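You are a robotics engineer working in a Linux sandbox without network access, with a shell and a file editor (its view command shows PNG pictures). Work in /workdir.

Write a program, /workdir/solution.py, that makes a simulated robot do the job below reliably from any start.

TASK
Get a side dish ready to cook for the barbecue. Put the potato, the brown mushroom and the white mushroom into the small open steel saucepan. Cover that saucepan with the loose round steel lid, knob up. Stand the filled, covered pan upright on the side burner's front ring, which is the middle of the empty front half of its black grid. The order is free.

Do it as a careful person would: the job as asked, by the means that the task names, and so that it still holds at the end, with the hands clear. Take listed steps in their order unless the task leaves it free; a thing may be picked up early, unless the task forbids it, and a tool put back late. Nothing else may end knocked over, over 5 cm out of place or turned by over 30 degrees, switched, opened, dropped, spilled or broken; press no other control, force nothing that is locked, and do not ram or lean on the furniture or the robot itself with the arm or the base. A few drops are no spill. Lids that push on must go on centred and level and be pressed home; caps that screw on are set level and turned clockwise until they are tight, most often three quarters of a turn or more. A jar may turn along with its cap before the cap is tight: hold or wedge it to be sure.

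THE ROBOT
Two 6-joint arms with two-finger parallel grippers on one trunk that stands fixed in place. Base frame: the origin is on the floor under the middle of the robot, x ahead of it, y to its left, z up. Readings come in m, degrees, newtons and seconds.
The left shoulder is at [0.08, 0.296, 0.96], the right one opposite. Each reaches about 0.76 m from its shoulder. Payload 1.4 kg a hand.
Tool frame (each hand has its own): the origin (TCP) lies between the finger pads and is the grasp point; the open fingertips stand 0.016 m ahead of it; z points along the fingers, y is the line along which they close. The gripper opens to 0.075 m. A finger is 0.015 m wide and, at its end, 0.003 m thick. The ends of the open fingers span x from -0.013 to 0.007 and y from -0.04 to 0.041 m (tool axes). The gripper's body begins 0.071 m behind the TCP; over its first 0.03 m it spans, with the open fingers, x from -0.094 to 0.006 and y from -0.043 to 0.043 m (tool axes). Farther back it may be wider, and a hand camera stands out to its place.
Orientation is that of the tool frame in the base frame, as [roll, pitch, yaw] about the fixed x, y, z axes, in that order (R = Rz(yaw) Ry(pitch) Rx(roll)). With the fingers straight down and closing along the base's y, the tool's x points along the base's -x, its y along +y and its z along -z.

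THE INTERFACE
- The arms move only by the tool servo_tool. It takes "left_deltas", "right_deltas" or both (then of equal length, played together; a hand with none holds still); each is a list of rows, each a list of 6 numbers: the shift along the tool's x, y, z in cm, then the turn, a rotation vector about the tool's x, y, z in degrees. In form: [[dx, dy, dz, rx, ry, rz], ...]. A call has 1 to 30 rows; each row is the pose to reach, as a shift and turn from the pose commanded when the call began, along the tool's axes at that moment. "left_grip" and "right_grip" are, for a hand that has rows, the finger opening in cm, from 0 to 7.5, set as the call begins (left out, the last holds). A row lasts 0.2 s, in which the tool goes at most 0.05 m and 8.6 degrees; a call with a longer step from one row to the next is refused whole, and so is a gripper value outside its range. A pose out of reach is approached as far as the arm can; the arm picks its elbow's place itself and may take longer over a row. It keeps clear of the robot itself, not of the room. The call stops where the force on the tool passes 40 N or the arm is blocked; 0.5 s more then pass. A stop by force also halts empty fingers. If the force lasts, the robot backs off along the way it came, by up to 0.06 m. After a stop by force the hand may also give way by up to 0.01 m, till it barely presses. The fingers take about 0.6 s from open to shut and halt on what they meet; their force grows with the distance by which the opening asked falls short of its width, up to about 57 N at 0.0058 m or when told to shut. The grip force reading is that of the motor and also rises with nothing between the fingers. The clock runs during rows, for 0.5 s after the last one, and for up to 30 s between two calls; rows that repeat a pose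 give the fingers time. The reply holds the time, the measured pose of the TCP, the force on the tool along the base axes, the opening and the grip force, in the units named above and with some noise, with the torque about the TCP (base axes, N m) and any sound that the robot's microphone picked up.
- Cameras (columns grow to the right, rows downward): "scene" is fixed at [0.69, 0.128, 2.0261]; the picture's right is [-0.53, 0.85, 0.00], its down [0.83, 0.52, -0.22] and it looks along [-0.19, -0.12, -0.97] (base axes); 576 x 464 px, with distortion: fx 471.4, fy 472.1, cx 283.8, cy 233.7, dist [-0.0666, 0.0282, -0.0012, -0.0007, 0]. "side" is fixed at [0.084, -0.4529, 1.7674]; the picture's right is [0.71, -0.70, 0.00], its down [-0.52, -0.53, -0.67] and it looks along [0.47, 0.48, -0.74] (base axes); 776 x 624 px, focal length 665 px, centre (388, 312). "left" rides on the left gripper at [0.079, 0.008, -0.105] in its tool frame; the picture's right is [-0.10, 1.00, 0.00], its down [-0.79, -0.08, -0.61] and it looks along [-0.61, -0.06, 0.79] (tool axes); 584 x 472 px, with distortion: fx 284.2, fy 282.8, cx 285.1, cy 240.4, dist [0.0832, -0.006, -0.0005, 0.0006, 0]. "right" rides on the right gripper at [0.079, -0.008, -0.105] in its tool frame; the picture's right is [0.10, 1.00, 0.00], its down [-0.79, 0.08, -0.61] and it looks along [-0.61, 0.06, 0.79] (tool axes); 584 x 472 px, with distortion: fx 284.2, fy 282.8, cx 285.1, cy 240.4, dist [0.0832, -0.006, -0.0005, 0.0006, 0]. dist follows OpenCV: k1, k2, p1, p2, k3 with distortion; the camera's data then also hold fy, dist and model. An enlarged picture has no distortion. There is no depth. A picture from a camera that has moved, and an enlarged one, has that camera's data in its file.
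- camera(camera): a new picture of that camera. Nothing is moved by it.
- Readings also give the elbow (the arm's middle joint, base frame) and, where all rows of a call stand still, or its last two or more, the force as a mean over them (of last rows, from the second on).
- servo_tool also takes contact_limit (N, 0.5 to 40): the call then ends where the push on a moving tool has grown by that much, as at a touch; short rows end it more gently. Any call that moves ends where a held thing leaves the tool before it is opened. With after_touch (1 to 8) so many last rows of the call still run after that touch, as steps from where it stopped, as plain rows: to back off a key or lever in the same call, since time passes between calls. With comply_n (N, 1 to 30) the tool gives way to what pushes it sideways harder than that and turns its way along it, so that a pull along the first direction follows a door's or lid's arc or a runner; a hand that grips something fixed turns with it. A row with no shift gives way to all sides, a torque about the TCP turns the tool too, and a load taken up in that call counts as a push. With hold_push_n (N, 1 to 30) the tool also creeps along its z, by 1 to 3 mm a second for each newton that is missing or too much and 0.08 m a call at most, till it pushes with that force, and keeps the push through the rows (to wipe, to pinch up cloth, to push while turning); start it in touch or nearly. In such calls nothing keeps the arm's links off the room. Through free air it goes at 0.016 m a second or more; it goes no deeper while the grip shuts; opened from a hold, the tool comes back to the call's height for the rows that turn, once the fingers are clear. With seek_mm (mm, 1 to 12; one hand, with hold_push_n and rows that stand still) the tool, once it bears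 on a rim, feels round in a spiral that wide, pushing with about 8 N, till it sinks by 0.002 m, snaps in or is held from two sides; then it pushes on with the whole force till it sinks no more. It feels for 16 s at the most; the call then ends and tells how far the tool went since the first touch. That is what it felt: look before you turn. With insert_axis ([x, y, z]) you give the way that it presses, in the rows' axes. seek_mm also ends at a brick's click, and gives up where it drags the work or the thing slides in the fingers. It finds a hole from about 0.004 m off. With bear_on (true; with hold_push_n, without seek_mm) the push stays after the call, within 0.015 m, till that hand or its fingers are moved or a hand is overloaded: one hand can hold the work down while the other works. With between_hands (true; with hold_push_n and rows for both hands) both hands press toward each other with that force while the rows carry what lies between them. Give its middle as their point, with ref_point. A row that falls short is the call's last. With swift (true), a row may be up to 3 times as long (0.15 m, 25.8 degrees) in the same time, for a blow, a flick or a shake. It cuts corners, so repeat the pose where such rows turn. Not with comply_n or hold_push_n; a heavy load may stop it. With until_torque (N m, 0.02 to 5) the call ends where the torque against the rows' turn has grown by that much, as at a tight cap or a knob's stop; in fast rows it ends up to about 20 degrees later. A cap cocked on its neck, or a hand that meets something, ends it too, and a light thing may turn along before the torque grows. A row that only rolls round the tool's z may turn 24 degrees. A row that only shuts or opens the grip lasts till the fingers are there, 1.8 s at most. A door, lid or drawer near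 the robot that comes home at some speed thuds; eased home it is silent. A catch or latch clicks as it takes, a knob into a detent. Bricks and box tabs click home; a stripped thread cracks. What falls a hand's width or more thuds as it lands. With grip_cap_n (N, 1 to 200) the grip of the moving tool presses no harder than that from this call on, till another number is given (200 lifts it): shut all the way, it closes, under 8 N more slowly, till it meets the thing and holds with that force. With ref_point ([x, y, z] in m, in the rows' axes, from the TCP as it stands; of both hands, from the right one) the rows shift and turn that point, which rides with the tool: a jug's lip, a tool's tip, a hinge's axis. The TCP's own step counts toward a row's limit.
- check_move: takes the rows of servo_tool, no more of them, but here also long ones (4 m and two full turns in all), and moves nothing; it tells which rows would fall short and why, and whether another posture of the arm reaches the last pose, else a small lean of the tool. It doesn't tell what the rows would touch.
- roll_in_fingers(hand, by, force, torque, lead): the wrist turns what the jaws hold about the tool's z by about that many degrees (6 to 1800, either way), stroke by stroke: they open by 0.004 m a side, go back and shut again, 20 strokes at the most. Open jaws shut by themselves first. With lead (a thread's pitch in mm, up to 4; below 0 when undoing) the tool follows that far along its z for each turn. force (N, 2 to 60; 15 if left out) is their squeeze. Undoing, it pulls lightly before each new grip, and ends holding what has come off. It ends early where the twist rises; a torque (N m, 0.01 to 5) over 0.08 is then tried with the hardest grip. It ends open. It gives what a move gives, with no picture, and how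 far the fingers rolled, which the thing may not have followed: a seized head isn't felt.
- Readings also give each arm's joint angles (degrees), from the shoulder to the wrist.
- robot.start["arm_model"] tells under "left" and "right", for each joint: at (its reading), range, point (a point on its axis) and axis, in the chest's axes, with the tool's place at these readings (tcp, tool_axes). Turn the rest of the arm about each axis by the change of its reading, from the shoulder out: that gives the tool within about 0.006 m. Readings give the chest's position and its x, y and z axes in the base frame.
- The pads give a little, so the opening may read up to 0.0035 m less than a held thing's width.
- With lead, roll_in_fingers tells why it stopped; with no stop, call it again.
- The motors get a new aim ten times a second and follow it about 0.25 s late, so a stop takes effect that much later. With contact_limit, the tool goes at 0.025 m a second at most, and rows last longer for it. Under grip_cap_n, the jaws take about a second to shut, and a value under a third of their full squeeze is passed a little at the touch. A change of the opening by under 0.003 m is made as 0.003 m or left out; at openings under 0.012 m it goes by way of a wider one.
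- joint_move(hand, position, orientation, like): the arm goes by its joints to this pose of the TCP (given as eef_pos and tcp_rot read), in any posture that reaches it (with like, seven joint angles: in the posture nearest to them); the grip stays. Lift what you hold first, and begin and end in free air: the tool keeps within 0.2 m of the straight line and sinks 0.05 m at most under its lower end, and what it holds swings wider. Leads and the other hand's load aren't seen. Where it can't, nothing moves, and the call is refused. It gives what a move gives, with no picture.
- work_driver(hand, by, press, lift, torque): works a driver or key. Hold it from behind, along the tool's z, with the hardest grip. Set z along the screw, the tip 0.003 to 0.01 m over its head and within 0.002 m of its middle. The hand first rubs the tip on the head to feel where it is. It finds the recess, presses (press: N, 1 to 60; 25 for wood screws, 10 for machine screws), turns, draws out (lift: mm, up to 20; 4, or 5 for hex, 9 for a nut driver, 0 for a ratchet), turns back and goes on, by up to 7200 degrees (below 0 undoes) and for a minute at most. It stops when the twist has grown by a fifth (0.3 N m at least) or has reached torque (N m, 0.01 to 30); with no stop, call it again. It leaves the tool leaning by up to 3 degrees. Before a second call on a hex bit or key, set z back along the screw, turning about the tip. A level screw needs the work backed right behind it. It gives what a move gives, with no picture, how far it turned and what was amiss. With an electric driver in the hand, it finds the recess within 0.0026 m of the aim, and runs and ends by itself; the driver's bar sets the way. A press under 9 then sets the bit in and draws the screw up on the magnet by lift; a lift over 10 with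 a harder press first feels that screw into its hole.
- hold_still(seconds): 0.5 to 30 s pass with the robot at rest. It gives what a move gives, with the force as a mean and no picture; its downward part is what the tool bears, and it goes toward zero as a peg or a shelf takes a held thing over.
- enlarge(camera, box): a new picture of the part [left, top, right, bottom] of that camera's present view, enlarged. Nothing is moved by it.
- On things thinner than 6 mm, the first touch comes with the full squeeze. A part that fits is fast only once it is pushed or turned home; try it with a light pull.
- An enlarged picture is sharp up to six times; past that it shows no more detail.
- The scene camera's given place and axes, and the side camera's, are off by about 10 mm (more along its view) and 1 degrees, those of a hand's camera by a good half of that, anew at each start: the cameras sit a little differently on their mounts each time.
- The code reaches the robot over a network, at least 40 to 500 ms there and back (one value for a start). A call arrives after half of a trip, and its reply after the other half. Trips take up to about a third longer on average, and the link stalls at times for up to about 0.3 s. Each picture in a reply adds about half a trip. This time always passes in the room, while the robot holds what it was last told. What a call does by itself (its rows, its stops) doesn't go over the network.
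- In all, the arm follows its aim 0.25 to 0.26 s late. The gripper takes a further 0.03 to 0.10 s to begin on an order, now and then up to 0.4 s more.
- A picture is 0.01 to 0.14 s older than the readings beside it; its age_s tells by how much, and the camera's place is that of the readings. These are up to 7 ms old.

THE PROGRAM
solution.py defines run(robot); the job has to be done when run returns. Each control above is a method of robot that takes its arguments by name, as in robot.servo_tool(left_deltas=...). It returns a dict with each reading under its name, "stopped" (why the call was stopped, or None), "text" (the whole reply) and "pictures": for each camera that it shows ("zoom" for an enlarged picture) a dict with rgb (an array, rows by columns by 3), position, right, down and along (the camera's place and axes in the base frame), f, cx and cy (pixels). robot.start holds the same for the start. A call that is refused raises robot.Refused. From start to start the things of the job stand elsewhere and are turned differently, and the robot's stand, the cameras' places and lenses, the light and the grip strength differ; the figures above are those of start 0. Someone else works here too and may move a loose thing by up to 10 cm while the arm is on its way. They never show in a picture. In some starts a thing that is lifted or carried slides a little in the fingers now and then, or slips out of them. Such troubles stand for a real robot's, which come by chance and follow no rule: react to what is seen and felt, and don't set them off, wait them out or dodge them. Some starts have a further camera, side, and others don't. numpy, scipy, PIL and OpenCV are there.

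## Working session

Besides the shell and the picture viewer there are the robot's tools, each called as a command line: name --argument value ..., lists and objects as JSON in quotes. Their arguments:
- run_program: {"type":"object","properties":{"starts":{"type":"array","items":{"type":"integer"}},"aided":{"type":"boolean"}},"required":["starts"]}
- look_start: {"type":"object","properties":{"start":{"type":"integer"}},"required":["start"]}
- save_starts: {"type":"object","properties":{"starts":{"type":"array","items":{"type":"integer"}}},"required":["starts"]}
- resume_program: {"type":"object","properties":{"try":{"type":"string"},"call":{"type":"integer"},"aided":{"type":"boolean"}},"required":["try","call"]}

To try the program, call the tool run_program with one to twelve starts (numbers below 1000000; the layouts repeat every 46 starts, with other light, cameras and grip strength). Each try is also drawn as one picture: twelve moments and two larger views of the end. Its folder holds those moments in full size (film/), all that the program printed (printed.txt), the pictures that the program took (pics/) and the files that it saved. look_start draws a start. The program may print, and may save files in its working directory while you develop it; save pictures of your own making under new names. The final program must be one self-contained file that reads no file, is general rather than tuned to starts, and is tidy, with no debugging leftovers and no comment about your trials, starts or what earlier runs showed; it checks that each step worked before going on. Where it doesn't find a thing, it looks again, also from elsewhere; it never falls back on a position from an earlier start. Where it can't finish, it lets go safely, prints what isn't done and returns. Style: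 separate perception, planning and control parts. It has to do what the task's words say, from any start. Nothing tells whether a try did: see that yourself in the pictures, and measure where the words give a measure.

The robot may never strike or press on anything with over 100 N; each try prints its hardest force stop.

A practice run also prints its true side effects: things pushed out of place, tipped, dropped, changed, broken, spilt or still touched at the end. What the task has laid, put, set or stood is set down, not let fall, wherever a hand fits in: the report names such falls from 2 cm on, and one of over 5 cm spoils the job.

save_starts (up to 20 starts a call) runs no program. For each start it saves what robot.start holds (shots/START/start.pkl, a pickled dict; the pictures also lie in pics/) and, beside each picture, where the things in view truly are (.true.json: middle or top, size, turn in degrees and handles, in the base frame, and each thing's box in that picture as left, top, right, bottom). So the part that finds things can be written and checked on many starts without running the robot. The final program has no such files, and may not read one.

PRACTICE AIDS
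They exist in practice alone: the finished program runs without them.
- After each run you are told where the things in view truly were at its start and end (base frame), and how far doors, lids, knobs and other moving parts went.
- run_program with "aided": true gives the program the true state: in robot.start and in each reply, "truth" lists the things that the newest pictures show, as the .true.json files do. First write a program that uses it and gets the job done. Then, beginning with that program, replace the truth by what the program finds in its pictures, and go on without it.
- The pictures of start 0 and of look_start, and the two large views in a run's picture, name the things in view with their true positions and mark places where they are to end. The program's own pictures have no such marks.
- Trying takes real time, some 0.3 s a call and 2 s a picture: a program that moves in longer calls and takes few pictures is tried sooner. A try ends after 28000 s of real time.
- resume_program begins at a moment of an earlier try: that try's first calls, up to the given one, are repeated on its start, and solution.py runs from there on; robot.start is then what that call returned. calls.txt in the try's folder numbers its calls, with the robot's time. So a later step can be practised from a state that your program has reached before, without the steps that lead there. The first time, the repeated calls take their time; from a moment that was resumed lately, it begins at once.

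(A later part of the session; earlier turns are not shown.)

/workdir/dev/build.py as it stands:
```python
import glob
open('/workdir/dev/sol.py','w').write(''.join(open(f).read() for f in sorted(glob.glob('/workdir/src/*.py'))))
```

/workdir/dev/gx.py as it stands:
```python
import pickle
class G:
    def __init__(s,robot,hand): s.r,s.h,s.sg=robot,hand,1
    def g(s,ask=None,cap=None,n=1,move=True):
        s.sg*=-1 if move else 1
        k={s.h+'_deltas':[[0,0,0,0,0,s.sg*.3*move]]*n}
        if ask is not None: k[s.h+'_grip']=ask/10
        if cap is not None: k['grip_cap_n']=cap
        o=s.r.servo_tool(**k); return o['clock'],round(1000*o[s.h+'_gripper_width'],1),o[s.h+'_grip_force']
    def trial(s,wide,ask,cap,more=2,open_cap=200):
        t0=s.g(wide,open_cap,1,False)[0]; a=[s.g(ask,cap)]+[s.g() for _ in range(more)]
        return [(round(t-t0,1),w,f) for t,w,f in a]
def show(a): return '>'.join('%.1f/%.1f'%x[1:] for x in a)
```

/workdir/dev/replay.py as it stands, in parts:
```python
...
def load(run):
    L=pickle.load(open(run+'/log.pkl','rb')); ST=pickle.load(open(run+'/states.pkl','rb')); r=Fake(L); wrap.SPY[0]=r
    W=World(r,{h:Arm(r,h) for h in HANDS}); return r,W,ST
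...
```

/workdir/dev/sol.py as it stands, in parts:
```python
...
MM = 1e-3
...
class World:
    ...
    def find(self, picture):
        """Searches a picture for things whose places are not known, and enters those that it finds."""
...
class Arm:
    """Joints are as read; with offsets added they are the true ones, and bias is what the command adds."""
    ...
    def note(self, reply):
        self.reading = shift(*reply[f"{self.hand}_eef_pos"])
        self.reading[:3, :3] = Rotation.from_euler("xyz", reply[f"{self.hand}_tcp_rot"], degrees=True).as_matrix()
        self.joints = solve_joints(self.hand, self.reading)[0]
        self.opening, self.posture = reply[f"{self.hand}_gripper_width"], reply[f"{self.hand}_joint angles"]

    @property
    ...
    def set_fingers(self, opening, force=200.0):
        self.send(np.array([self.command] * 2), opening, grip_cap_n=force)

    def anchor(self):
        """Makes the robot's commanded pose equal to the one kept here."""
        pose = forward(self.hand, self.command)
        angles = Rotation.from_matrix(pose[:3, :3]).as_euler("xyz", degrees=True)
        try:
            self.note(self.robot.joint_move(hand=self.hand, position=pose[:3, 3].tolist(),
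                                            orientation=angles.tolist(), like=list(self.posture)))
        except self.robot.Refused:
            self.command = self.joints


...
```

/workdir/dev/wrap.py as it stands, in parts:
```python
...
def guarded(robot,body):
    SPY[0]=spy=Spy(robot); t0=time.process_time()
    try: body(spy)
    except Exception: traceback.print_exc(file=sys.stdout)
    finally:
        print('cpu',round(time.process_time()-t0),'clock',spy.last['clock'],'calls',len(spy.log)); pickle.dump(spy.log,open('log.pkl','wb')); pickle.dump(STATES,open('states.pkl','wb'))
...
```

```bash
cd /workdir && ls runs | tail -22; cat dev/griptrace.py; cat dev/grips.py; python3 - <<'E'
import pickle,glob
for d in sorted(glob.glob('runs/02[0-9]_*')):
    print(d); print(open(d+'/printed.txt').read()[:1200])
E
```

```text
013_start1
013_start13
013_start2
013_start6
014_start23
015_start23
016_start1
016_start13
016_start23
017_start1
018_start1
019_start1
020_start1
021_start1
022_start0
023_start1
024_start0
025_start0
026_start0
027_start0
028_start0
029_start0
import sys,pickle,numpy as np
run=sys.argv[1]; a,b=int(sys.argv[2]),int(sys.argv[3])
L=pickle.load(open('runs/%s/log.pkl'%run,'rb'))
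for i,(n,k,o) in enumerate(L):
    if a<=i<=b and n=='servo_tool':
        h='left' if 'left_deltas' in k else 'right'
        print(i,h[0],'rows',len(k[h+'_deltas']),'grip',k.get(h+'_grip'),'cap',k.get('grip_cap_n'),'t',o['clock'],'w',o[h+'_gripper_width'],'gf',o[h+'_grip_force'],'F',o[h+'_ft_force'],[l for l in o['text'].split('\n') if not any(x in l for x in ('eef_pos','tcp_rot','ft_force','wrist_torque','gripper_width','grip_force','joint angles','elbow','chest','clock','truth'))][:3])
import sys,pickle,glob,os,numpy as np
for d in sorted(glob.glob('runs/*')):
    if len(sys.argv)>1 and not any(os.path.basename(d).startswith(a) for a in sys.argv[1:]): continue
    f=d+'/log.pkl'
    if not os.path.exists(f): continue
    try: L=pickle.load(open(f,'rb'))
    except Exception as e: print(d,'bad'); continue
    cur=None
    for i,(n,k,o) in enumerate(L):
        for h in('left','right'):
            if n=='servo_tool' and k.get(h+'_grip') is not None:
                if cur and cur[0]==h: print(' '.join(cur[1])); cur=None
                if k.get('grip_cap_n',200)<100: cur=(h,[os.path.basename(d),str(i),h[0],'cap%g'%k['grip_cap_n'],'ask%.1f'%k[h+'_grip']],[None])
        if cur and cur[0]+'_grip_force' in o:
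            w,g=o[cur[0]+'_gripper_width']*1000,o[cur[0]+'_grip_force']
            if cur[2][0] is None or abs(w-cur[2][0][0])>.25 or abs(g-cur[2][0][1])>1.2: cur[1].append('%.1f/%.1f'%(w,g)); cur[2][0]=(w,g)
    del L
runs/020_start1
1 7.1 46.6/3.2 46.6/3.8 46.6/3.3
1 7.1 45.9/5.5 41.8/17.2 42.7/5.1
1 7.1 43.4/3.8 43.4/3.5 43.4/3.7
1 6.5 43.9/2.8 43.9/2.0 43.9/3.2
1 6 44.3/2.4 44.3/1.8 44.3/2.0
1 5.6 43.7/3.0 43.7/2.9 43.7/2.8
1 5.4 44.3/2.5 44.1/2.0 44.1/2.3
1 5.3 43.7/2.8 43.7/2.7 43.7/2.7
1 5.2 44.8/1.2 44.8/1.3 44.8/0.5
1 5.1 44.3/2.0 44.3/1.9 44.3/2.2
2 7.1 43.7/2.8 43.7/3.2 43.7/3.3
2 7.1 43.4/3.2 43.4/3.5 43.4/3.5
2 7.1 43.9/2.1 43.9/2.4 43.9/2.4
2 6.5 44.3/2.2 44.3/1.8 44.3/1.3
2 6 44.5/1.8 44.5/1.8 44.5/1.6
2 5.6 43.9/2.2 43.9/2.6 43.9/2.7
2 5.4 42.3/6.9 42.1/5.6 42.1/6.0
2 5.3 43.6/2.4 43.6/1.9 43.6/2.3
2 5.2 41.9/6.3 41.9/5.7 41.9/5.9
2 5.1 42.8/3.1 42.8/3.6 42.8/3.7

runs/021_start1
4.95 50.0/0.0 49.0/0.3 49.1/0.2 49.1/0.3 49.1/0.2 49.3/0.1 49.3/0.1
4.9 49.3/0.5 49.3/0.0 49.3/0.2 49.3/0.1 49.3/0.0 49.3/0.0 49.3/0.0
4.85 48.4/0.9 48.6/0.4 48.8/0.6 48.8/0.3 48.8/0.7 49.0/0.4 49.0/0.3
4.8 48.1/0.9 48.2/0.6 46.4/3.7 46.4/3.3 46.4/3.5 46.4/4.3 46.4/4.2
4.75 47.3/0.1 47.3/0.0 47.3/0.2 47.3/0.0 47.3/0.1 47.3/0.1 47.3/0.1
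4.7 47.3/0.2 47.3/0.0 47.3/0.1 47.3/0.1 47.3/0.1 47.3/0.0 47.3/0.1

runs/022_start0
1 | 1.3s 59.0/0.0 | 1.0s 63.1/0.1 | 1.1s 60.4/0.0 | 1.3s 57.0/0.0 | 1.7s 51.2/0.1 | 1.8s 50.0/0.0 | 2.2s 45.1/0.0 | 2.6s 38.9/0.1
2 | 1.2s 62.2/0.0 | 1.0s 63.1/0.0 | 1.2s 60.2/0.0 | 1.3s 55.9/0.1 | 1.5s 54.1/0.1 | 2.0s 47.9/0.0 | 2.2s 45.1/0.1 | 2.8s 33.3/0.1
4 | 1.4s 57.0/0.0 | 1.3s 57.1/0.1 | 1.3s 57.0/0.0 | 1.5s 54.2/0.0 | 1.7s 51.0/0.0 | 1.9s 48.3/0.2 | 2.2s 42.2/0.0 | 2.6s 38.9/0.1
7 | 0.9s 63.2/0.1 | 1.9s 47.4/0.0 | 1.3s 57.0/0.1 | 1.3s 57.3/0.1 | 2.2s 45.1/0.1 | 1.9s 47.9/0.0 | 2.1s 45.1/0.1 | 2.7s 36.0/0.1
('62.1/0.2', 95.2)
0.0/10.3
200 4.95 49.1/0.1 49.1/0.1 49.1/0.1 49.1/0.0 49.1/0.0 49.1/0.1 49.1/0.0
200 4.9 49.1/0.1 49.1/0.1 49.1/0.2 49.1/0.0 49.1/0.0 49.1/0.0 49.1/0.0
200 4.85 48.1/0.0 48.1/0.0 48.1/0.0 48.1/0.0 48.1/0.1 48.1/0.0 48.1/0.0
200 4.8 48.1/0.0 48.1/0.1 48.1/0.0 48.1/0.0 48.1/0.0 48.1/0.1 48.1/0.0
200 4.75 47.1/0.0 47.1/0.1 47.1/0.1 47.1/0.0 47.1/0.1 47.1/0.0 47.1/0.0
200 4.7 47.1/0.1 47.1/0.0 47.1/0.1 47.1/0.2 47.1/0.0 47.1/0.0 47.1/0.1
200 4.65 46.1/0.1 46.1/0.1 46.1/0.0 46.1/0.0 46.1/0.0 46.1/0.1 46.1/0.0
200 4.6 46.1/0.0 46.1/0.2 46.1/0.1 46.1/0.1 46.1/0.1 46.1/0.1 46.1/0.0
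2 4.95 50.2/0.0 50.2/0.1 48.3/0.0 50.2/0.0 49.1/0.1 49.1/0.1 49.1/0.1
2 4.9 47.3
runs/023_start1
56 47 2 46.6/3.2>46.6/3.7 46.4/4.0>46.6/3.5 46.4/3.2>46.4/3.1 47.0/2.9>47.0/2.7 46.6/3.5>46.6/2.6 47.2/2.0>47.2/2.6
53 47 2 46.8/2.8>46.8/3.3 47.0/0.0>47.0/0.0 45.9/0.2>45.9/0.0 47.0/0.0>47.0/0.0 45.9/0.0>45.9/0.1 45.9/0.1>45.9/0.0
50 47 2 45.9/0.0>45.9/0.1 45.9/0.0>45.9/0.2 45.9/0.0>45.9/0.0 47.0/0.1>47.0/0.1 47.0/0.1>47.0/0.0 45.9/0.1>45.9/0.2
56 47 4 47.0/0.0>47.0/0.1 46.1/0.0>46.1/0.2 46.1/0.0>46.1/0.0 47.0/0.1>47.0/0.0 46.1/0.0>46.1/0.0 46.1/0.0>46.1/0.0
56 47 7 47.0/0.0>47.0/0.1 46.1/0.0>46.1/0.0 46.1/0.1>46.1/0.1 46.1/0.0>46.1/0.0 46.1/0.1>46.1/0.0 46.1/0.1>46.1/0.1

runs/024_start0
53 47 2 open [(52, 6), (53, 67), (54, 7)] close [(46, 59), (47, 21)]
56 47 2 open [(56, 80)] close [(46, 42), (47, 37), (48, 1)]
50 47 200 open [(50, 80)] close [(47, 80)]
53 47 200 open [(53, 80)] close [(47, 80)]
71 47 200 open [(71, 80)] close [(47, 80)]

runs/025_start0
47 (47.3, 1.8) (47.3, 2.0)
46 (45.6, 5.7) (45.7, 5.8)
45 (45.7, 6.0) (45.7, 5.7)
44 (45.1, 8.3) (45.1, 8.1)
43 (42.2, 14.8) (42.2, 14.8)
42 (41.8, 0.7) (41.8, 0.0)
41 (41.0, 0.1) (41.0, 0.4)
40 (40.1, 0.8) (40.1, 1.2)
39 (38.2, 5.3) (38.2, 5.0)

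runs/026_start0

runs/027_start0
0.0483 0.9 [0.4874, 0.037, 0.9372] [-167.3, 45.3, -177.0]
(254.4, 60.2, 0.1)
47.4/1.2>47.4/2.1>47.4/1.5
47.6/1.1>47.6/1.6>47.6/1.0

runs/028_start0
(254.3, 51.2, 0.1)
(255.6, 60.2, 0.1)
47.4/1.3>47.4/1.3>47.4/1.4
47.6/0.4>47.6/1.3>47.6/1.1

runs/029_start0
51 48 200 open [(51, 200)] close [(48, 200)] T [(0.7, 3), (0.8, 15), (1.2, 27), (1.3, 54), (1.5, 1)]
56 48 200 open [(56, 200)] close [(48, 200)] T [(0.7, 1), (0.8, 20), (1.2, 22), (1.3, 53), (1.4, 3), (1.5, 1)]
53 47 2 open [(52, 11), (53, 172), (54, 17)] close [(46, 117), (47, 81), (48, 2)] T [(0.7, 2), (0.8, 16), (0.9, 1), (1.2, 25), (1.3, 53), (1.4, 1), (1.5, 2)]
```

```bash
cd /workdir && ls runs/025_start0 runs/026_start0 runs/021_start1; sed -n 70,100p runs/025_start0/calls.txt | cut -c1-200; echo; sed -n 62,90p runs/021_start1/calls.txt | cut -c1-200; echo; sed -n 160,176p runs/026_start0/calls.txt | cut -c1-200; cat solution.py | head -5
```

```text
runs/021_start1:
calls.txt
film
film.png
printed.txt
solution.py

runs/025_start0:
calls.txt
film
film.png
g.pkl
pics
printed.txt
solution.py

runs/026_start0:
calls.txt
film
film.png
g.txt
pics
printed.txt
solution.py
70 164.0 s servo_tool
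71 164.0 s camera
72 165.2 s servo_tool
73 166.2 s servo_tool
74 167.9 s servo_tool
75 169.1 s servo_tool
76 170.0 s servo_tool
77 171.1 s servo_tool
78 172.3 s servo_tool
79 173.5 s servo_tool
80 174.7 s servo_tool
81 175.9 s servo_tool
82 177.1 s servo_tool
83 178.0 s servo_tool
84 179.2 s servo_tool
85 180.3 s servo_tool
86 181.3 s servo_tool
87 182.4 s servo_tool
88 183.6 s servo_tool
89 184.8 s servo_tool
90 186.0 s servo_tool
91 187.1 s servo_tool
92 188.3 s servo_tool
93 189.5 s servo_tool
94 190.7 s servo_tool
95 191.6 s servo_tool
96 192.8 s servo_tool
97 193.9 s servo_tool
98 194.9 s servo_tool
99 196.1 s servo_tool
100 197.3 s servo_tool

62 162.3 s servo_tool
63 163.8 s servo_tool
64 165.3 s servo_tool
65 166.8 s servo_tool
66 168.2 s servo_tool
67 169.5 s servo_tool
68 171.0 s servo_tool
69 172.3 s servo_tool
70 173.8 s servo_tool
71 175.2 s servo_tool
72 176.7 s servo_tool
73 178.2 s servo_tool
74 179.6 s servo_tool
75 181.1 s servo_tool
76 182.4 s hold_still
77 183.8 s servo_tool
78 189.9 s servo_tool
79 191.2 s servo_tool
80 197.3 s servo_tool
81 198.7 s servo_tool
82 200.0 s servo_tool
83 201.4 s servo_tool
84 202.9 s servo_tool
85 204.4 s servo_tool
86 205.9 s servo_tool
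87 207.2 s servo_tool
88 208.6 s servo_tool
89 210.0 s hold_still
90 211.5 s servo_tool

160 247.1 s servo_tool
161 247.9 s servo_tool
162 248.7 s servo_tool
163 249.4 s servo_tool
164 250.2 s servo_tool
165 251.5 s servo_tool
166 252.2 s servo_tool
167 253.0 s servo_tool
168 254.3 s servo_tool
169 255.6 s servo_tool
170 256.4 s servo_tool
171 257.2 s servo_tool
172 258.4 s servo_tool
173 259.7 s servo_tool
174 260.5 s servo_tool
175 261.3 s servo_tool
176 262.6 s servo_tool
import sys; sys.path.insert(0,'/workdir/dev')
from wrap import *
def run(robot): guarded(robot,sol.run)
```

```bash
cd /workdir && cat runs/025_start0/solution.py; echo; cat runs/021_start1/solution.py; echo; cat runs/026_start0/solution.py; head -c 2500 runs/026_start0/g.txt
```

```text
import pickle
def run(robot):
    sg=[1]; out={}
    def g(ask,cap,n=1,move=True):
        sg[0]*=-1 if move else 1
        rows=[[0,0,0,0,0,sg[0]*.3*move] for k in range(n)]
        k={} if ask is None else dict(right_grip=ask/10,grip_cap_n=cap)
        o=robot.servo_tool(right_deltas=rows,**k); return o['clock'],round(1000*o['right_gripper_width'],1),o['right_grip_force']
    g(56,200,2,False)
    for ask in (47,46,45,44,43,42,41,40,39): g(56,200,2,False); print(ask,g(ask,200,2,False)[1:],g(None,0,3)[1:])
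    for wide,ask,cap in ((56,0,4),(56,0,1),(56,44,2),(56,44,200),(56,44,7)):
        for k in range(30):
            t0=g(wide,200,1,False)[0]; s=[g(ask,cap,1+k%4)]+[g(None,0) for _ in range(3)]
            out.setdefault((wide,ask,cap),[]).append([(round(t-t0,1),w,f) for t,w,f in s])
    pickle.dump(out,open('g.pkl','wb'))

def run(robot):
    def g(ask,cap,n=2):
        o=robot.servo_tool(left_deltas=[[0]*6]*n,left_grip=ask,grip_cap_n=cap); return '%.1f/%.1f'%(1000*o['left_gripper_width'],o['left_grip_force'])
    def h():
        o=robot.hold_still(seconds=.5); return '%.1f/%.1f'%(1000*o['left_gripper_width'],o['left_grip_force'])
    for ask in (4.95,4.9,4.85,4.8,4.75,4.7):
        out=[]
        for wide in (5.6,5.6,5.6,5.4,5.4,5.4):
            g(wide,200); out.append(g(ask,200))
        print(ask,*out,h())

import sys; sys.path.insert(0,'/workdir/dev')
from gx import *
def run(robot):
    g=G(robot,'right'); f=open('g.txt','w')
    for p in ((51,48,1),(51,48,200),(50,47,1),(50,47,3),(50,47,9),(50,47,200),(49,46,1),(49,46,3)):
        print(p,*[show(g.trial(*p)) for k in range(20)],file=f,flush=True)
(51, 48, 1) 47.1/1.2>47.3/2.6>47.3/1.6 47.4/1.7>47.4/1.6>47.4/2.0 49.1/0.0>46.7/3.3>46.7/2.2 47.1/1.9>47.1/2.5>47.1/2.5 47.4/1.7>47.4/1.8>47.4/1.1 47.6/1.1>47.6/1.4>47.6/1.7 46.9/2.0>46.9/2.2>46.9/2.2 47.3/1.5>47.3/1.4>47.3/1.2 48.5/0.7>48.5/1.1>48.5/0.9 47.6/1.5>47.6/1.5>47.6/1.4 47.8/1.0>47.8/1.4>47.8/1.0 47.9/0.7>47.9/0.5>47.9/1.1 48.1/0.3>48.1/0.6>48.1/0.1 48.3/0.5>48.3/0.4>48.3/0.4 47.4/0.9>47.4/2.0>47.4/1.3 47.6/1.5>47.6/1.3>47.8/1.6 46.9/2.3>46.9/2.3>46.9/2.2 47.3/1.9>47.3/1.2>47.3/1.0 48.5/0.4>48.5/0.3>48.5/0.5 47.6/1.6>47.6/0.8>47.6/1.4
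(51, 48, 200) 47.8/0.5>47.8/1.2>47.8/0.5 47.9/1.0>47.9/1.1>47.9/0.6 48.1/0.5>48.1/0.3>48.1/0.8 48.3/0.5>48.3/0.5>48.3/0.3 47.8/0.0>47.8/0.0>47.8/0.1 47.8/0.1>47.8/0.1>47.8/0.1 47.8/0.0>47.8/0.0>47.8/0.0 47.8/0.0>47.8/0.0>47.8/0.0 47.8/0.1>47.8/0.2>47.8/0.1 47.8/0.0>47.8/0.1>47.8/0.0 47.8/0.0>47.8/0.1>47.8/0.0 47.8/0.0>47.8/0.0>47.8/0.1 47.8/0.1>47.8/0.1>47.8/0.0 47.8/0.1>47.8/0.0>47.8/0.1 47.8/0.0>47.8/0.1>47.8/0.1 47.8/0.1>47.8/0.2>47.8/0.1 47.8/0.0>47.8/0.1>47.8/0.1 47.8/0.2>47.8/0.0>47.8/0.2 47.8/0.0>47.8/0.1>47.8/0.0 47.8/0.0>47.8/0.1>47.8/0.1
(50, 47, 1) 46.7/0.1>46.7/0.1>46.7/0.1 45.9/1.0>45.9/1.1>45.7/0.6 45.9/0.5>45.9/0.0>45.9/0.1 46.9/0.1>46.9/0.0>46.9/0.1 46.1/0.4>46.1/0.2>46.1/0.4 46.1/0.2>46.1/0.5>46.1/0.3 46.1/0.7>46.1/0.3>46.1/0.3 46.1/0.0>46.1/0.2>46.1/0.5 46.1/0.1>46.1/0.0>46.1/0.1 47.1/0.1>47.1/0.0>47.1/0.0 47.1/0.0>47.1/0.1>47.1/0.0 46.1/0.0>46.1/0.0>46.1/0.1 47.1/0.1>47.1/0.0>47.1/0.0 46.1/0.1>46.1/0.0>46.1/0.1 46.1/0.0>46.1/0.1>46.1/0.0 46.1/0.0>46.1/0.0>46.1/0.1 47.1/0.0>47.1/0.1>47.1/0.0 46.1/0.0>46.1/0.1>46.1/0.2 46.1/0.0>46.1/0.1>46.1/0.0 46.1/0.1>46.1/0.0>46.1/0.0
(50, 47, 3) 46.1/0.0>46.1/0.1>46.1/0.0 47.1/0.0>47.1/0.0>47.1/0.0 47.1/0.1>47.1/0.1>47.1/0.0 46.1/0.0>46.1/0.1>46.1/0.0 46.1/0.1>46.1/0.0>46.1/0.1 46.1/0.0>46.1/0.1>46.1/0.1 46.1/0.0>46.1/0.0>46.1/0.1 46.1/0.1>46.1/0.1>46.1/0.0 46.1/0.0>46.1/0.0>46.1/0.1 46.1/0.0>46.1/0.2>46.1/0.1 46.1/0.1>46.1/0.0>46.1/0.1 46.1/0.0>46.1/0.0>46.1/0.0 46.1/0.2>46.1/0.0>46.1/0.1 46.1/0.1>46.1/0.0>46.1/0.0 46.1/0.2>46.1/0.1>46.1/0.1 46.1/0.1>46.1/0.1>46.1/0.1 46.1/0.0>46.1/0.0>46.1/0.0 47.1/0.1>47.1/0.1>47.1/0.1 46.1/0.1>46.1/0.0>46.1/0.1 46.1/0.1>46.1/0.1>46.1/0.0
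(50, 47, 9) 46.1/0.1>46.1/0.1>46.1/0.1 47.1/0.2>47.1/0.1>47.1/0.0 46.1/0.0>46.1/0.0>46.1/0.1 46.1/0.0>46.1/0.2>46.1/0.1 46.1/0.1>46.1/0.0>46.1/0.0 46.1/0.1>46.1/0.2>46.1/0.0 46.1/0.1>46.1/0.0>46.1/0.0 47.1/0.1>47.1/0.0>47.1/0.0 46.1/0.0>46.1/0.0>46.1/0.1 46.1/0.1>46.1/0.0>46.1/0.0 47.1/0.0
```

```bash
cd /workdir && cat >> dev/gx.py <<'E'
def soak(robot,hand,trial,n,label):
    """Repeats a trial till the mushroom is dented."""
    import numpy as np
    g=G(robot,hand); L=[]; w0=None; miss=0
    for k in range(n):
        a=trial(g); L.append(a); w,f=a[-1][1:]
        c=w+f/2.2 if f>.7 else None
        if c is not None and k<6: w0=c if w0 is None else max(w0,c)
        bad=w0 is not None and (c<w0-1.6 if c is not None else w<w0-1.6)
        miss=miss+1 if bad else 0
        if miss>=3: break
    F=np.array([a[-1][2] for a in L]); print(label,'trials',len(L),'DENT' if miss>=3 else 'ok','w0',w0,'force pct',np.percentile(F,[0,5,25,50,75,95,100]).round(1),'max seen',max(x[2] for a in L for x in a))
    if miss>=3: print('  ',*[str(a) for a in L[-5:]],sep='\n   ')
    pickle.dump(L,open('soak_%s.pkl'%label,'wb')); return miss<3
E
cat > solution.py <<'E'
import sys; sys.path.insert(0,'/workdir/dev')
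from gx import *
def run(robot):
    soak(robot,'right',lambda g:g.trial(50,47,1,1),150,'a') and soak(robot,'right',lambda g:g.trial(56,47,1,2),100,'b')
E
```

```text
(no output)
```

resume_program --try "012_start0" --call 71 --aided true

```text
start 0: the program ran to its end; ended at 971 s after 850 calls; force stops 0; side effects: mushroom is still touched; picture: runs/030_start0/film.png
truly, at the start (base frame, m): mushroom middle [0.488, 0.047, 0.942], turned -45.0 degrees; small saucepan middle [0.441, -0.084, 0.986], turned -167.0 degrees; mushroom middle [0.566, 0.065, 0.942], turned -45.0 degrees; potato middle [0.557, -0.204, 0.946], turned -45.0 degrees; small saucepan lid middle [0.663, -0.38, 0.939], turned -9.0 degrees; front ring top [0.528, 0.297, 0.948], turned -77.0 degrees; side burner igniter button middle [0.355, 0.283, 0.828], slid to -0.0 (shut 0.0, open 0.005); rear ring knob middle [0.355, 0.219, 0.766], turned to 0.0 degrees (shut 0.0, open 180.0); front ring knob middle [0.327, 0.34, 0.761], turned to 0.0 degrees (shut 0.0, open 180.0); side burner drip tray middle [0.533, 0.309, 0.65], slid to 0.0 (shut 0.0, open 0.36); pan support middle [0.696, 0.346, 0.911], turned -77.0 degrees
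truly, at the end (base frame, m): mushroom middle [0.485, 0.046, 0.942], turned -45.0 degrees; small saucepan middle [0.442, -0.084, 0.986], turned -167.0 degrees; mushroom middle [0.566, 0.065, 0.942], turned -45.0 degrees; potato middle [0.551, -0.078, 0.95], turned 49.0 degrees; small saucepan lid middle [0.663, -0.38, 0.939], turned -9.0 degrees; front ring top [0.528, 0.297, 0.948], turned -77.0 degrees; rear ring knob middle [0.355, 0.219, 0.766], turned to 0.0 degrees (shut 0.0, open 180.0); side burner igniter button middle [0.355, 0.283, 0.828], slid to -0.0 (shut 0.0, open 0.005); front ring knob middle [0.327, 0.34, 0.761], turned to 0.0 degrees (shut 0.0, open 180.0); pan support middle [0.696, 0.346, 0.911], turned -77.0 degrees; side burner drip tray middle [0.533, 0.309, 0.65], slid to 0.0 (shut 0.0, open 0.36)
truly, parts that move: side burner igniter button slides from 0 (shut) to 5 (open) mm: -0 at the start, -0 to -0 on the way, -0 at the end; rear ring knob turns from 0 (shut) to 180 (open) degrees: 0 at the start, 0 to 0 on the way, 0 at the end; front ring knob turns from 0 (shut) to 180 (open) degrees: 0 at the start, 0 to 0 on the way, 0 at the end; side burner drip tray slides from 0 (shut) to 360 (open) mm: 0 at the start, 0 to 0 on the way, 0 at the end
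a trials 150 ok w0 48.263636363636365 force pct [0.3 0.8 1.4 2.4 3.  3.8 4.4] max seen 6.6
b trials 100 ok w0 48.1 force pct [0.6 1.  1.5 2.2 2.9 3.7 4.1] max seen 9.3
```

```bash
cd /workdir && python3 - <<'E'
import pickle,numpy as np
for l in 'ab':
    L=pickle.load(open('runs/030_start0/soak_%s.pkl'%l,'rb'))
    for i,a in enumerate(L):
        if max(x[2] for x in a)>4.3 or abs(a[0][1]-a[-1][1])>.5 or a[-1][2]<.7: print(l,i,a)
E
```

```text
a 86 [(1.3, 47.9, 0.7), (2.0, 47.9, 0.6)]
a 106 [(1.4, 45.2, 6.6), (2.2, 47.3, 2.3)]
a 123 [(0.8, 48.1, 1.0), (1.5, 46.9, 0.3)]
a 129 [(0.8, 47.9, 0.8), (1.6, 47.9, 0.6)]
a 136 [(1.2, 46.2, 4.2), (2.0, 46.2, 4.4)]
b 2 [(0.9, 46.9, 6.8), (1.6, 46.2, 3.4), (2.4, 46.2, 4.1)]
b 3 [(0.8, 47.8, 7.6), (1.9, 46.7, 2.9), (2.6, 46.7, 2.2)]
b 9 [(0.8, 47.4, 9.3), (1.6, 46.2, 3.8), (2.3, 46.2, 3.7)]
b 15 [(0.8, 47.8, 5.6), (1.4, 46.9, 1.5), (2.2, 46.9, 2.8)]
b 21 [(0.8, 47.4, 9.1), (1.3, 46.4, 2.8), (2.1, 46.6, 3.1)]
b 31 [(1.3, 46.2, 3.3), (2.1, 46.2, 4.4), (2.8, 46.2, 3.5)]
b 33 [(0.8, 47.3, 8.2), (1.6, 46.2, 3.3), (2.3, 46.2, 3.3)]
b 36 [(0.8, 47.8, 9.2), (1.3, 46.6, 2.4), (2.1, 46.6, 2.8)]
b 39 [(0.8, 47.8, 8.5), (1.4, 46.6, 2.7), (2.1, 46.6, 2.7)]
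b 55 [(1.3, 46.7, 5.9), (2.0, 46.2, 4.2), (2.8, 46.2, 3.3)]
b 69 [(0.8, 47.4, 8.2), (1.7, 46.6, 2.9), (2.5, 46.6, 2.7)]
b 74 [(0.7, 47.4, 6.3), (1.2, 46.7, 2.6), (2.0, 46.7, 2.7)]
b 81 [(0.8, 47.8, 5.7), (1.4, 46.9, 2.1), (2.2, 46.9, 2.2)]
b 83 [(0.9, 46.7, 6.0), (1.6, 46.2, 3.6), (2.4, 46.2, 3.5)]
b 86 [(0.8, 47.6, 7.4), (1.4, 46.7, 2.7), (2.2, 46.7, 2.1)]
b 87 [(0.8, 47.4, 9.2), (1.5, 46.4, 3.0), (2.3, 46.4, 3.5)]
b 91 [(0.7, 47.6, 6.1), (1.3, 46.9, 2.7), (2.1, 46.9, 2.5)]
b 93 [(0.7, 47.9, 2.3), (1.5, 47.8, 1.1), (2.2, 47.8, 0.6)]
b 97 [(0.8, 47.8, 6.9), (1.4, 46.7, 2.1), (2.1, 46.7, 2.8)]
```

```bash
cd /workdir && python3 - <<'E'
import re
p='src/f_control.py'; s=open(p).read()
s=s.replace('''        self.opening, self.posture = reply[f"{self.hand}_gripper_width"], reply[f"{self.hand}_joint angles"]
''','''        self.opening, self.pressure = reply[f"{self.hand}_gripper_width"], reply[f"{self.hand}_grip_force"]
        self.posture = reply[f"{self.hand}_joint angles"]
''')
s=s.replace('''    def anchor(self):''','''    def wait(self, seconds=0.5):
        self.note(self.robot.hold_still(seconds=seconds))

    def pinch(self, width, force):
        """Closes on a soft thing: the fingers try ever narrower openings until it presses back."""
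        for opening in np.arange(width - 1.4 * MM, 0.7 * width, -MM):
            self.set_fingers(opening + 5 * MM, force)
            self.set_fingers(opening, force)
            self.wait()
            if self.pressure > 1.7:
                break

    def anchor(self):''')
open(p,'w').write(s)
E
python3 dev/build.py; cat > solution.py <<'E'
import sys; sys.path.insert(0,'/workdir/dev')
from gx import *
import sol, numpy as np
def run(robot):
    hand='left'
    robot.start.update(robot.hold_still(seconds=.5))
    arm=sol.Arm(robot,hand); N=[]
    old=arm.wait
    def wait(*a): old(*a); N[-1]+=1
    arm.wait=wait
    def trial(g):
        N.append(0); arm.set_fingers(.071); arm.pinch(.0494,1.0); return [(N[-1],round(arm.opening*1000,1),arm.pressure),g.g(move=False)]
    soak(robot,hand,trial,120,'a'); print(np.bincount(N))
E
```

```text
(no output)
```

resume_program --try "016_start1" --call 63 --aided true

```text
start 1: the program crashed; ended at 187 s after 16 calls; force stops 0; side effects: mushroom is still touched; picture: runs/031_start1/film.png
truly, at the start (base frame, m): mushroom middle [0.578, 0.038, 0.942], turned -90.0 degrees; small saucepan middle [0.453, -0.022, 0.986], turned 148.0 degrees; mushroom middle [0.646, -0.005, 0.942], turned -90.0 degrees; potato middle [0.464, -0.236, 0.946], turned 5.0 degrees; small saucepan lid middle [0.529, -0.397, 0.939], turned -68.0 degrees; front ring top [0.783, 0.187, 0.948], turned -122.0 degrees; side burner igniter button middle [0.651, 0.299, 0.828], slid to -0.0 (shut 0.0, open 0.005); rear ring knob middle [0.606, 0.253, 0.766], turned to 0.0 degrees (shut 0.0, open 180.0)
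truly, at the end (base frame, m): mushroom middle [0.579, 0.038, 0.942], turned -90.0 degrees; small saucepan middle [0.453, -0.022, 0.986], turned 148.0 degrees; mushroom middle [0.646, -0.005, 0.942], turned -90.0 degrees; potato middle [0.529, -0.09, 0.95], turned 14.0 degrees; small saucepan lid middle [0.529, -0.397, 0.939], turned -68.0 degrees; front ring top [0.783, 0.187, 0.948], turned -122.0 degrees; rear ring knob middle [0.606, 0.253, 0.766], turned to 0.0 degrees (shut 0.0, open 180.0); side burner igniter button middle [0.651, 0.299, 0.828], slid to -0.0 (shut 0.0, open 0.005); pan support middle [0.937, 0.103, 0.911], turned -122.0 degrees; front ring knob middle [0.671, 0.359, 0.761], turned to 0.0 degrees (shut 0.0, open 180.0); side burner drip tray middle [0.795, 0.191, 0.65], slid to 0.0 (shut 0.0, open 0.36)
truly, parts that move: side burner igniter button slides from 0 (shut) to 5 (open) mm: -0 at the start, -0 to -0 on the way, -0 at the end; rear ring knob turns from 0 (shut) to 180 (open) degrees: 0 at the start, 0 to 0 on the way, 0 at the end; front ring knob turns from 0 (shut) to 180 (open) degrees: 0 at the start, 0 to 0 on the way, 0 at the end; side burner drip tray slides from 0 (shut) to 360 (open) mm: 0 at the start, 0 to 0 on the way, 0 at the end
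Traceback (most recent call last):
  File "solution.py", line 13, in run
    soak(robot,hand,trial,120,'a'); print(np.bincount(N))
    ~~~~^^^^^^^^^^^^^^^^^^^^^^^^^^
  File "/workdir/dev/gx.py", line 19, in soak
    a=trial(g); L.append(a); w,f=a[-1][1:]
  File "solution.py", line 12, in trial
    N.append(0); arm.set_fingers(.071); arm.pinch(.0494,1.0); return [(N[-1],round(arm.opening*1000,1),arm.pressure),g.g(move=False)]
                                        ~~~~~~~~~^^^^^^^^^^^
  File "/workdir/dev/sol.py", line 1601, in pinch
    self.set_fingers(opening, force)
    ~~~~~~~~~~~~~~~~^^^^^^^^^^^^^^^^
  File "/workdir/dev/sol.py", line 1592, in set_fingers
    self.send(np.array([self.command] * 2), opening, grip_cap_n=force)
    ~~~~~~~~~^^^^^^^^^^^^^^^^^^^^^^^^^^^^^^^^^^^^^^^^^^^^^^^^^^^^^^^^^
  File "/workdir/dev/sol.py", line 1557, in send
    raise Trouble(f"the {self.hand} arm was stopped")
sol.Trouble: the left arm was stopped
```

```bash
cd /workdir && cat > solution.py <<'E'
import sys; sys.path.insert(0,'/workdir/dev')
from gx import *
from wrap import *
def body(robot):
    hand='left'
    robot.start.update(robot.hold_still(seconds=.5))
    arm=sol.Arm(robot,hand); N=[]
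    old=arm.wait
    def wait(*a): old(*a); N[-1]+=1
    arm.wait=wait
    def trial(g):
        N.append(0); arm.set_fingers(.071); arm.pinch(.0494,1.0); return [(N[-1],round(arm.opening*1000,1),arm.pressure),g.g(move=False)]
    try: soak(robot,hand,trial,120,'a'); print(np.bincount(N))
    except sol.Trouble:
        for n,k,o in robot.log[-14:]: print(n,k.get('left_grip'),o.get('clock'),o.get('left_gripper_width'),o.get('left_grip_force'),o.get('left_ft_force'),o.get('stopped'))
        print(robot.log[-2][2]['text'][:600])
def run(robot): guarded(robot,body)
E
```

```text
(no output)
```

resume_program --try "016_start1" --call 63 --aided true

```text
start 1: the program ran to its end; ended at 187 s after 16 calls; force stops 0; side effects: mushroom is still touched; picture: runs/032_start1/film.png
truly, at the start (base frame, m): mushroom middle [0.578, 0.038, 0.942], turned -90.0 degrees; small saucepan middle [0.453, -0.022, 0.986], turned 148.0 degrees; mushroom middle [0.646, -0.005, 0.942], turned -90.0 degrees; potato middle [0.464, -0.236, 0.946], turned 5.0 degrees; small saucepan lid middle [0.529, -0.397, 0.939], turned -68.0 degrees; front ring top [0.783, 0.187, 0.948], turned -122.0 degrees; side burner igniter button middle [0.651, 0.299, 0.828], slid to -0.0 (shut 0.0, open 0.005); rear ring knob middle [0.606, 0.253, 0.766], turned to 0.0 degrees (shut 0.0, open 180.0)
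truly, at the end (base frame, m): mushroom middle [0.579, 0.038, 0.942], turned -90.0 degrees; small saucepan middle [0.453, -0.022, 0.986], turned 148.0 degrees; mushroom middle [0.646, -0.005, 0.942], turned -90.0 degrees; potato middle [0.529, -0.09, 0.95], turned 14.0 degrees; small saucepan lid middle [0.529, -0.397, 0.939], turned -68.0 degrees; front ring top [0.783, 0.187, 0.948], turned -122.0 degrees; rear ring knob middle [0.606, 0.253, 0.766], turned to 0.0 degrees (shut 0.0, open 180.0); side burner igniter button middle [0.651, 0.299, 0.828], slid to -0.0 (shut 0.0, open 0.005); pan support middle [0.937, 0.103, 0.911], turned -122.0 degrees; front ring knob middle [0.671, 0.359, 0.761], turned to 0.0 degrees (shut 0.0, open 180.0); side burner drip tray middle [0.795, 0.191, 0.65], slid to 0.0 (shut 0.0, open 0.36)
truly, parts that move: side burner igniter button slides from 0 (shut) to 5 (open) mm: -0 at the start, -0 to -0 on the way, -0 at the end; rear ring knob turns from 0 (shut) to 180 (open) degrees: 0 at the start, 0 to 0 on the way, 0 at the end; front ring knob turns from 0 (shut) to 180 (open) degrees: 0 at the start, 0 to 0 on the way, 0 at the end; side burner drip tray slides from 0 (shut) to 360 (open) mm: 0 at the start, 0 to 0 on the way, 0 at the end
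15 STOP stopped in row 2 (left hand): the held thing left the tool; the commanded pose is now the measured one
servo_tool 5.3 168.8 0.052 0.1 [-6.2, 1.6, -1.0] None
servo_tool 4.8 170.3 0.0482 1.1 [-5.1, 2.9, -0.2] None
hold_still None 171.7 0.0482 0.9 [-5.7, 1.5, 0.0] None
servo_tool 5.2 173.0 0.0522 0.0 [-5.9, 1.7, -0.5] None
servo_tool 4.7 174.4 0.0484 1.0 [-5.3, 2.4, 0.2] None
hold_still None 175.7 0.0484 0.8 [-5.0, 1.5, -0.5] None
servo_tool 5.1 177.0 0.0515 0.0 [-3.2, 1.6, 0.2] None
servo_tool 4.6 178.4 0.0477 1.6 [-3.1, -0.5, -0.1] None
hold_still None 179.8 0.0477 2.0 [-2.7, 1.0, -0.5] None
servo_tool None 180.8 0.0477 1.6 [-2.6, 0.9, 0.1] None
servo_tool 7.1 182.3 0.0707 0.0 [-2.2, 1.0, -0.4] None
servo_tool 5.3 184.6 0.0517 0.1 [-3.5, 1.4, -0.2] None
servo_tool 4.8 185.8 0.0479 1.7 [-2.1, 1.0, -0.6] stopped in row 2 (left hand): the held thing left the tool; the commanded pose is now the measured one
joint_move None 186.9 0.0479 1.3 [0.0, -0.5, 0.8] None
clock: 185.8
left_eef_pos: [0.5785, 0.0419, 0.9481]
left_tcp_rot: [168.5, 42.0, 95.0]
left_ft_force: [-2.1, 1.0, -0.6]
left_mean force: [-2.57, 1.19, -0.16]
left_wrist_torque: [0.04, -0.01, 0.03]
left_gripper_width: 0.0479
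left_grip_force: 1.7
left_joint angles: [21.1, 50.3, 0.0, 46.1, 51.0, 59.9, -50.5]
left_elbow: [0.2679, 0.22, 1.129]
right_eef_pos: [0.2778, -0.3031, 1.1174]
right_tcp_rot: [-179.5, 29.6, 180.0]
right_ft_force: [0.3, 0.6, 0.8]
right_mean force: [0.8, 0.08, 0.41]
right_wrist_torque: [-0.02, -0.04, -0.07]
right_gripper_width: 0.0695
right_grip_force: 0.1
right_joint angles: [-
cpu 0 clock 186.9 calls 17
```

```bash
cd /workdir && python3 - <<'E'
import pickle,numpy as np
for run,c in (('016_start1',171),('016_start13',240)):
    L=pickle.load(open('runs/%s/log.pkl'%run,'rb'))
    for i in range(c-4,c+3):
        n,k,o=L[i]
        if n in('servo_tool','joint_move'):
            h='left' if 'left_deltas' in k or k.get('hand')=='left' else 'right'
            t=o['text']; j=t.find('out of reach')
            print(i,n,h,len(k.get(h+'_deltas',[])),k.get(h+'_grip'),o[h+'_joint angles'],o[h+'_eef_pos'],o[h+'_gripper_width'],t[max(0,j-60):j+260].replace('\n',' | ') if j>=0 else '')
E
sed -n '/^16[0-9] /p;/^17[0-5] /p' runs/016_start1/dbg.txt | cut -c1-170
```

```text
169 servo_tool right 3 None [32.0, 17.4, 0.0, 84.2, 24.7, 113.4, 16.7] [0.5238, -0.0747, 1.0496] 0.0266 
170 servo_tool right 3 None [32.0, 18.3, 0.0, 83.3, 25.7, 113.4, 16.7] [0.525, -0.0743, 1.0469] 0.0266 
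171 servo_tool right 2 4.64 [31.9, 18.3, 0.0, 83.3, 26.5, 113.3, 16.7] [0.5224, -0.0756, 1.0438] 0.0466 13.3, 16.7] | right_elbow: [0.147, -0.2459, 1.211] | right hand out of reach, approached as far as the arm can: row 1 (row 1: the arm can't take that pose from this posture; short by 0.0 m and 3.0 degrees) | right joints allow a turn about the tool's z of: [100.0, -130.0] | chest position: [-0.0001, -0.0001, 0.9598] | chest axes
172 joint_move right 0 None [31.9, 18.3, 0.0, 83.3, 26.5, 113.3, 16.7] [0.5224, -0.0756, 1.0438] 0.0466 
173 servo_tool right 3 None [31.9, 18.3, 0.0, 83.3, 26.5, 113.3, 16.7] [0.5223, -0.0756, 1.0438] 0.0466 
237 servo_tool right 4 None [36.0, 20.8, 0.0, 80.9, 26.7, 127.5, 28.7] [0.5252, -0.0671, 1.0497] 0.0268 
240 servo_tool right 2 4.64 [35.9, 20.9, 0.0, 81.3, 26.4, 127.3, 28.6] [0.5251, -0.0666, 1.0465] 0.0466 7.3, 28.6] | right_elbow: [0.153, -0.2329, 1.2068] | right hand out of reach, approached as far as the arm can: row 1 (row 1: the arm can't take that pose from this posture; short by 0.0 m and 3.0 degrees) | right joints allow a turn about the tool's z of: [90.0, -150.0] | chest position: [-0.0002, -0.0, 0.96] | chest axes: [[1.
241 joint_move right 0 None [35.9, 21.0, 0.0, 81.3, 26.5, 127.3, 28.6] [0.525, -0.0667, 1.0462] 0.0466 
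242 servo_tool right 3 None [35.9, 20.9, 0.0, 81.3, 26.4, 127.3, 28.6] [0.5251, -0.067, 1.0461] 0.0466 
160   look s S72/19(0,0,0) L97/44(-1,0,0) 
160   replan 0.0
162   settle 0,0,-2,0,1,0 -> 0,0,1,0,0,0
163   look r S79/18(0,0,0) L55/37(0,0,0) 
164   look s S66/21(0,0,0) L97/43(0,0,0) 
164   replan 0.0
166   settle 0,1,-2,0,0,0 -> 1,0,-2,0,0,0
167   look r L60/38(0,0,0) 
168   look s S71/20(0,0,0) L97/43(0,-1,0) 
170   settle 1,1,-2,-1,1,0 -> 0,1,0,0,0,0
170 LETGO L fall 0
171 REACH , 1.211]
172 Trouble: the right arm was stopped.
172 RECOVER
174   fingers (np.float64(0.0464),) -> 0.0466
175   way 0.9
```

```bash
cd /workdir && awk '$1>=195 && $1<=290' runs/016_start23/dbg.txt | cut -c1-190 | grep -v cand | head -120
```

```text
195   look r S71/27(-1,1,1) B68/11(0,0,0) 
195   replan 5.3
199   settle 0,3,-3,0,0,0 -> 0,0,3,0,0,0
200   look r S58/19(-1,-1,0) 
200   replan 5.4
201   settle 0,-1,-1,0,0,0 -> 0,-1,-1,0,0,0
202   look r S39/17(0,0,0) 
202   settle 0,-1,-1,0,0,0 -> 0,-1,-1,0,0,0
202 LETGO B fall 12
203   fingers (np.float64(0.0564),) -> 0.0562
204   way 0.9
207   look s G88/160(0,0,0) S79/104(0,0,0) L81/86(0,0,0) 
208   look s S78/93(0,0,0) P85/41(0,0,0) B48/48(-15,-2,0) W85/36(-13,-4,0) 
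208 SURVEY est  pan 616,-63,921 y-167 | L 203,-282,-1 | P 19,-2,28 | B -17,35,52 | W -46,-2,53 | ring -9,364,27
208 SURVEY true pan 606,-64,920 y-167 | M -16,34,27 top61 t69 | M -39,-2,24 top58 t51 | P 18,-5,30 top57 t0 | L 199,-285,19 top39 t0 | ring -7,361,28
208 PLAN r L OnPan 66
208   row 10,73,-66 -3,7 [ 0.72 -0.29  0.29 -5.87  0.    0.07]
208 SLIDE 9,68,-90,0 0.0
209   fingers (0.0,) -> 0.0
209   way 0.9
211   look r L83/60(3,-2,-5) 
212   look s L93/85(0,0,0) 
212   replan 0.0
212   way 0.9
216   settle 3,-2,-3,0,0,0 -> -1,1,-3,0,0,0
217   look r L83/76(1,1,1) 
218   look s L94/64(0,0,0) 
218   replan 0.0
220   settle 1,2,2,0,0,0 -> -1,0,0,0,0,0
221   look r L81/63(0,2,1) 
224   settle -1,1,-3,0,0,0 -> -1,0,-2,0,1,0
225   look r L87/43(0,2,1) 
227   settle 0,2,-1,0,1,0 -> 0,1,-1,0,0,0
232   way 0.9
236   look s G89/160(0,0,0) S81/104(0,0,0) L8/85(0,0,0) ABSENT ['L']
236   look s G89/160(0,0,0) S81/104(0,0,0) 
236   look s L9/85(0,0,0) ABSENT ['L']
236   look s G89/160(0,0,0) S81/104(0,0,0) L86/86(0,0,0) 
237   look s S76/93(0,0,0) P84/43(0,0,0) B51/48(-1,0,0) W84/36(0,0,0) 
237 SURVEY est  pan 617,-63,921 y-167 | L 199,-281,-1 | P 19,-2,28 | B -17,35,52 | W -46,-2,52 | ring -10,364,27
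237 SURVEY true pan 606,-64,920 y-167 | M -16,34,27 top61 t69 | M -39,-2,24 top58 t51 | P 18,-5,30 top57 t0 | L 193,-285,19 top39 t0 | ring -7,361,28
237 PLAN r L OnPan 65
237   row 9,73,-65 -3,6 [ 0.66 -0.41  0.08 -6.27  0.01  0.03]
237 SLIDE 6,68,-90,0 0.0
238   fingers (0.0,) -> 0.0
238   way 0.9
240   look r L87/61(0,-4,-2) 
241   look s L92/86(0,0,0) 
241   replan 0.0
241   way 0.9
243   settle 2,-2,-6,0,0,0 -> 0,0,-1,0,0,0
244   look r L89/77(0,0,1) 
245   look s L97/63(0,0,0) 
245   replan 0.0
247   settle 1,1,2,0,0,0 -> -1,1,-1,0,0,0
248   look r L84/66(0,1,1) 
251   settle -1,1,-3,0,0,0 -> -1,0,-2,0,0,0
252   look r L89/44(0,2,0) 
252   settle -1,1,-1,0,0,0 -> -1,1,-1,0,0,0
257   way 0.9
261   look s G88/160(0,0,0) S81/104(0,0,0) L7/85(0,0,0) ABSENT ['L']
261   look s G88/160(0,0,0) S81/104(0,0,0) 
261   look s L7/85(0,0,0) ABSENT ['L']
261   look s G88/160(0,0,0) S81/104(0,0,0) L84/86(0,0,0) 
262   look s S76/93(0,0,0) P86/43(0,0,0) B51/48(0,0,0) W85/35(0,0,0) 
262 SURVEY est  pan 617,-64,921 y-167 | L 189,-280,-1 | P 19,-1,28 | B -17,35,52 | W -46,-2,52 | ring -11,364,27
262 SURVEY true pan 606,-64,920 y-167 | M -16,34,27 top61 t69 | M -39,-2,24 top58 t51 | P 18,-5,30 top57 t0 | L 183,-284,19 top39 t0 | ring -7,361,28
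262 PLAN r L OnPan 65
262   row 2,73,-64 -3,5 [ 0.97 -0.56  0.18  6.28  0.01  0.06]
262 SLIDE 15,68,-90,0 0.0
263   fingers (0.0,) -> 0.0
263   way 0.9
265   look r L88/56(0,-2,-2) 
266   look s L92/86(0,0,0) 
266   replan 0.0
266   way 0.9
269   settle 2,-1,-2,0,0,0 -> -1,0,-2,0,0,0
270   look r L88/76(0,0,1) 
271   look s L96/66(0,0,0) 
271   replan 0.0
272   settle 0,0,0,0,0,0 -> 0,0,0,0,0,0
273   look r L88/66(0,0,0) 
274   settle 1,1,-1,0,0,0 -> 1,1,-1,0,0,0
275   look r L87/45(0,0,0) 
275   settle 1,1,-1,0,0,0 -> 1,1,-1,0,0,0
279   way 0.9
283   look s G88/160(0,0,0) S81/104(0,0,0) L8/85(0,0,0) ABSENT ['L']
283   look s G88/160(0,0,0) S81/104(0,0,0) 
283   look s L8/85(0,0,0) ABSENT ['L']
283   look s G88/160(0,0,0) S80/104(0,0,0) L83/86(0,0,0) 
284   look s S77/93(0,0,0) P82/43(0,0,0) B51/48(0,0,0) W83/36(0,0,0) 
284 SURVEY est  pan 617,-63,921 y-166 | L 181,-280,-1 | P 19,-1,28 | B -18,35,52 | W -46,-2,52 | ring -11,364,28
284 SURVEY true pan 606,-64,920 y-167 | M -16,34,27 top61 t69 | M -39,-2,24 top58 t51 | P 18,-5,30 top57 t0 | L 175,-284,19 top39 t0 | ring -7,361,28
284 PLAN r L OnPan 63
284   row -10,67,59 -5,6 [ 0.38 -0.19  0.17 -6.12  0.01  0.08]
285   fingers (np.float64(0.0504),) -> 0.05
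285   way 0.9
287   look r L91/76(1,0,-1) 
288   look s L91/86(0,0,0) 
288   replan 62.9
288   way 0.9
290   settle 4,-1,-3,0,0,0 -> 0,-1,0,0,0,0
```

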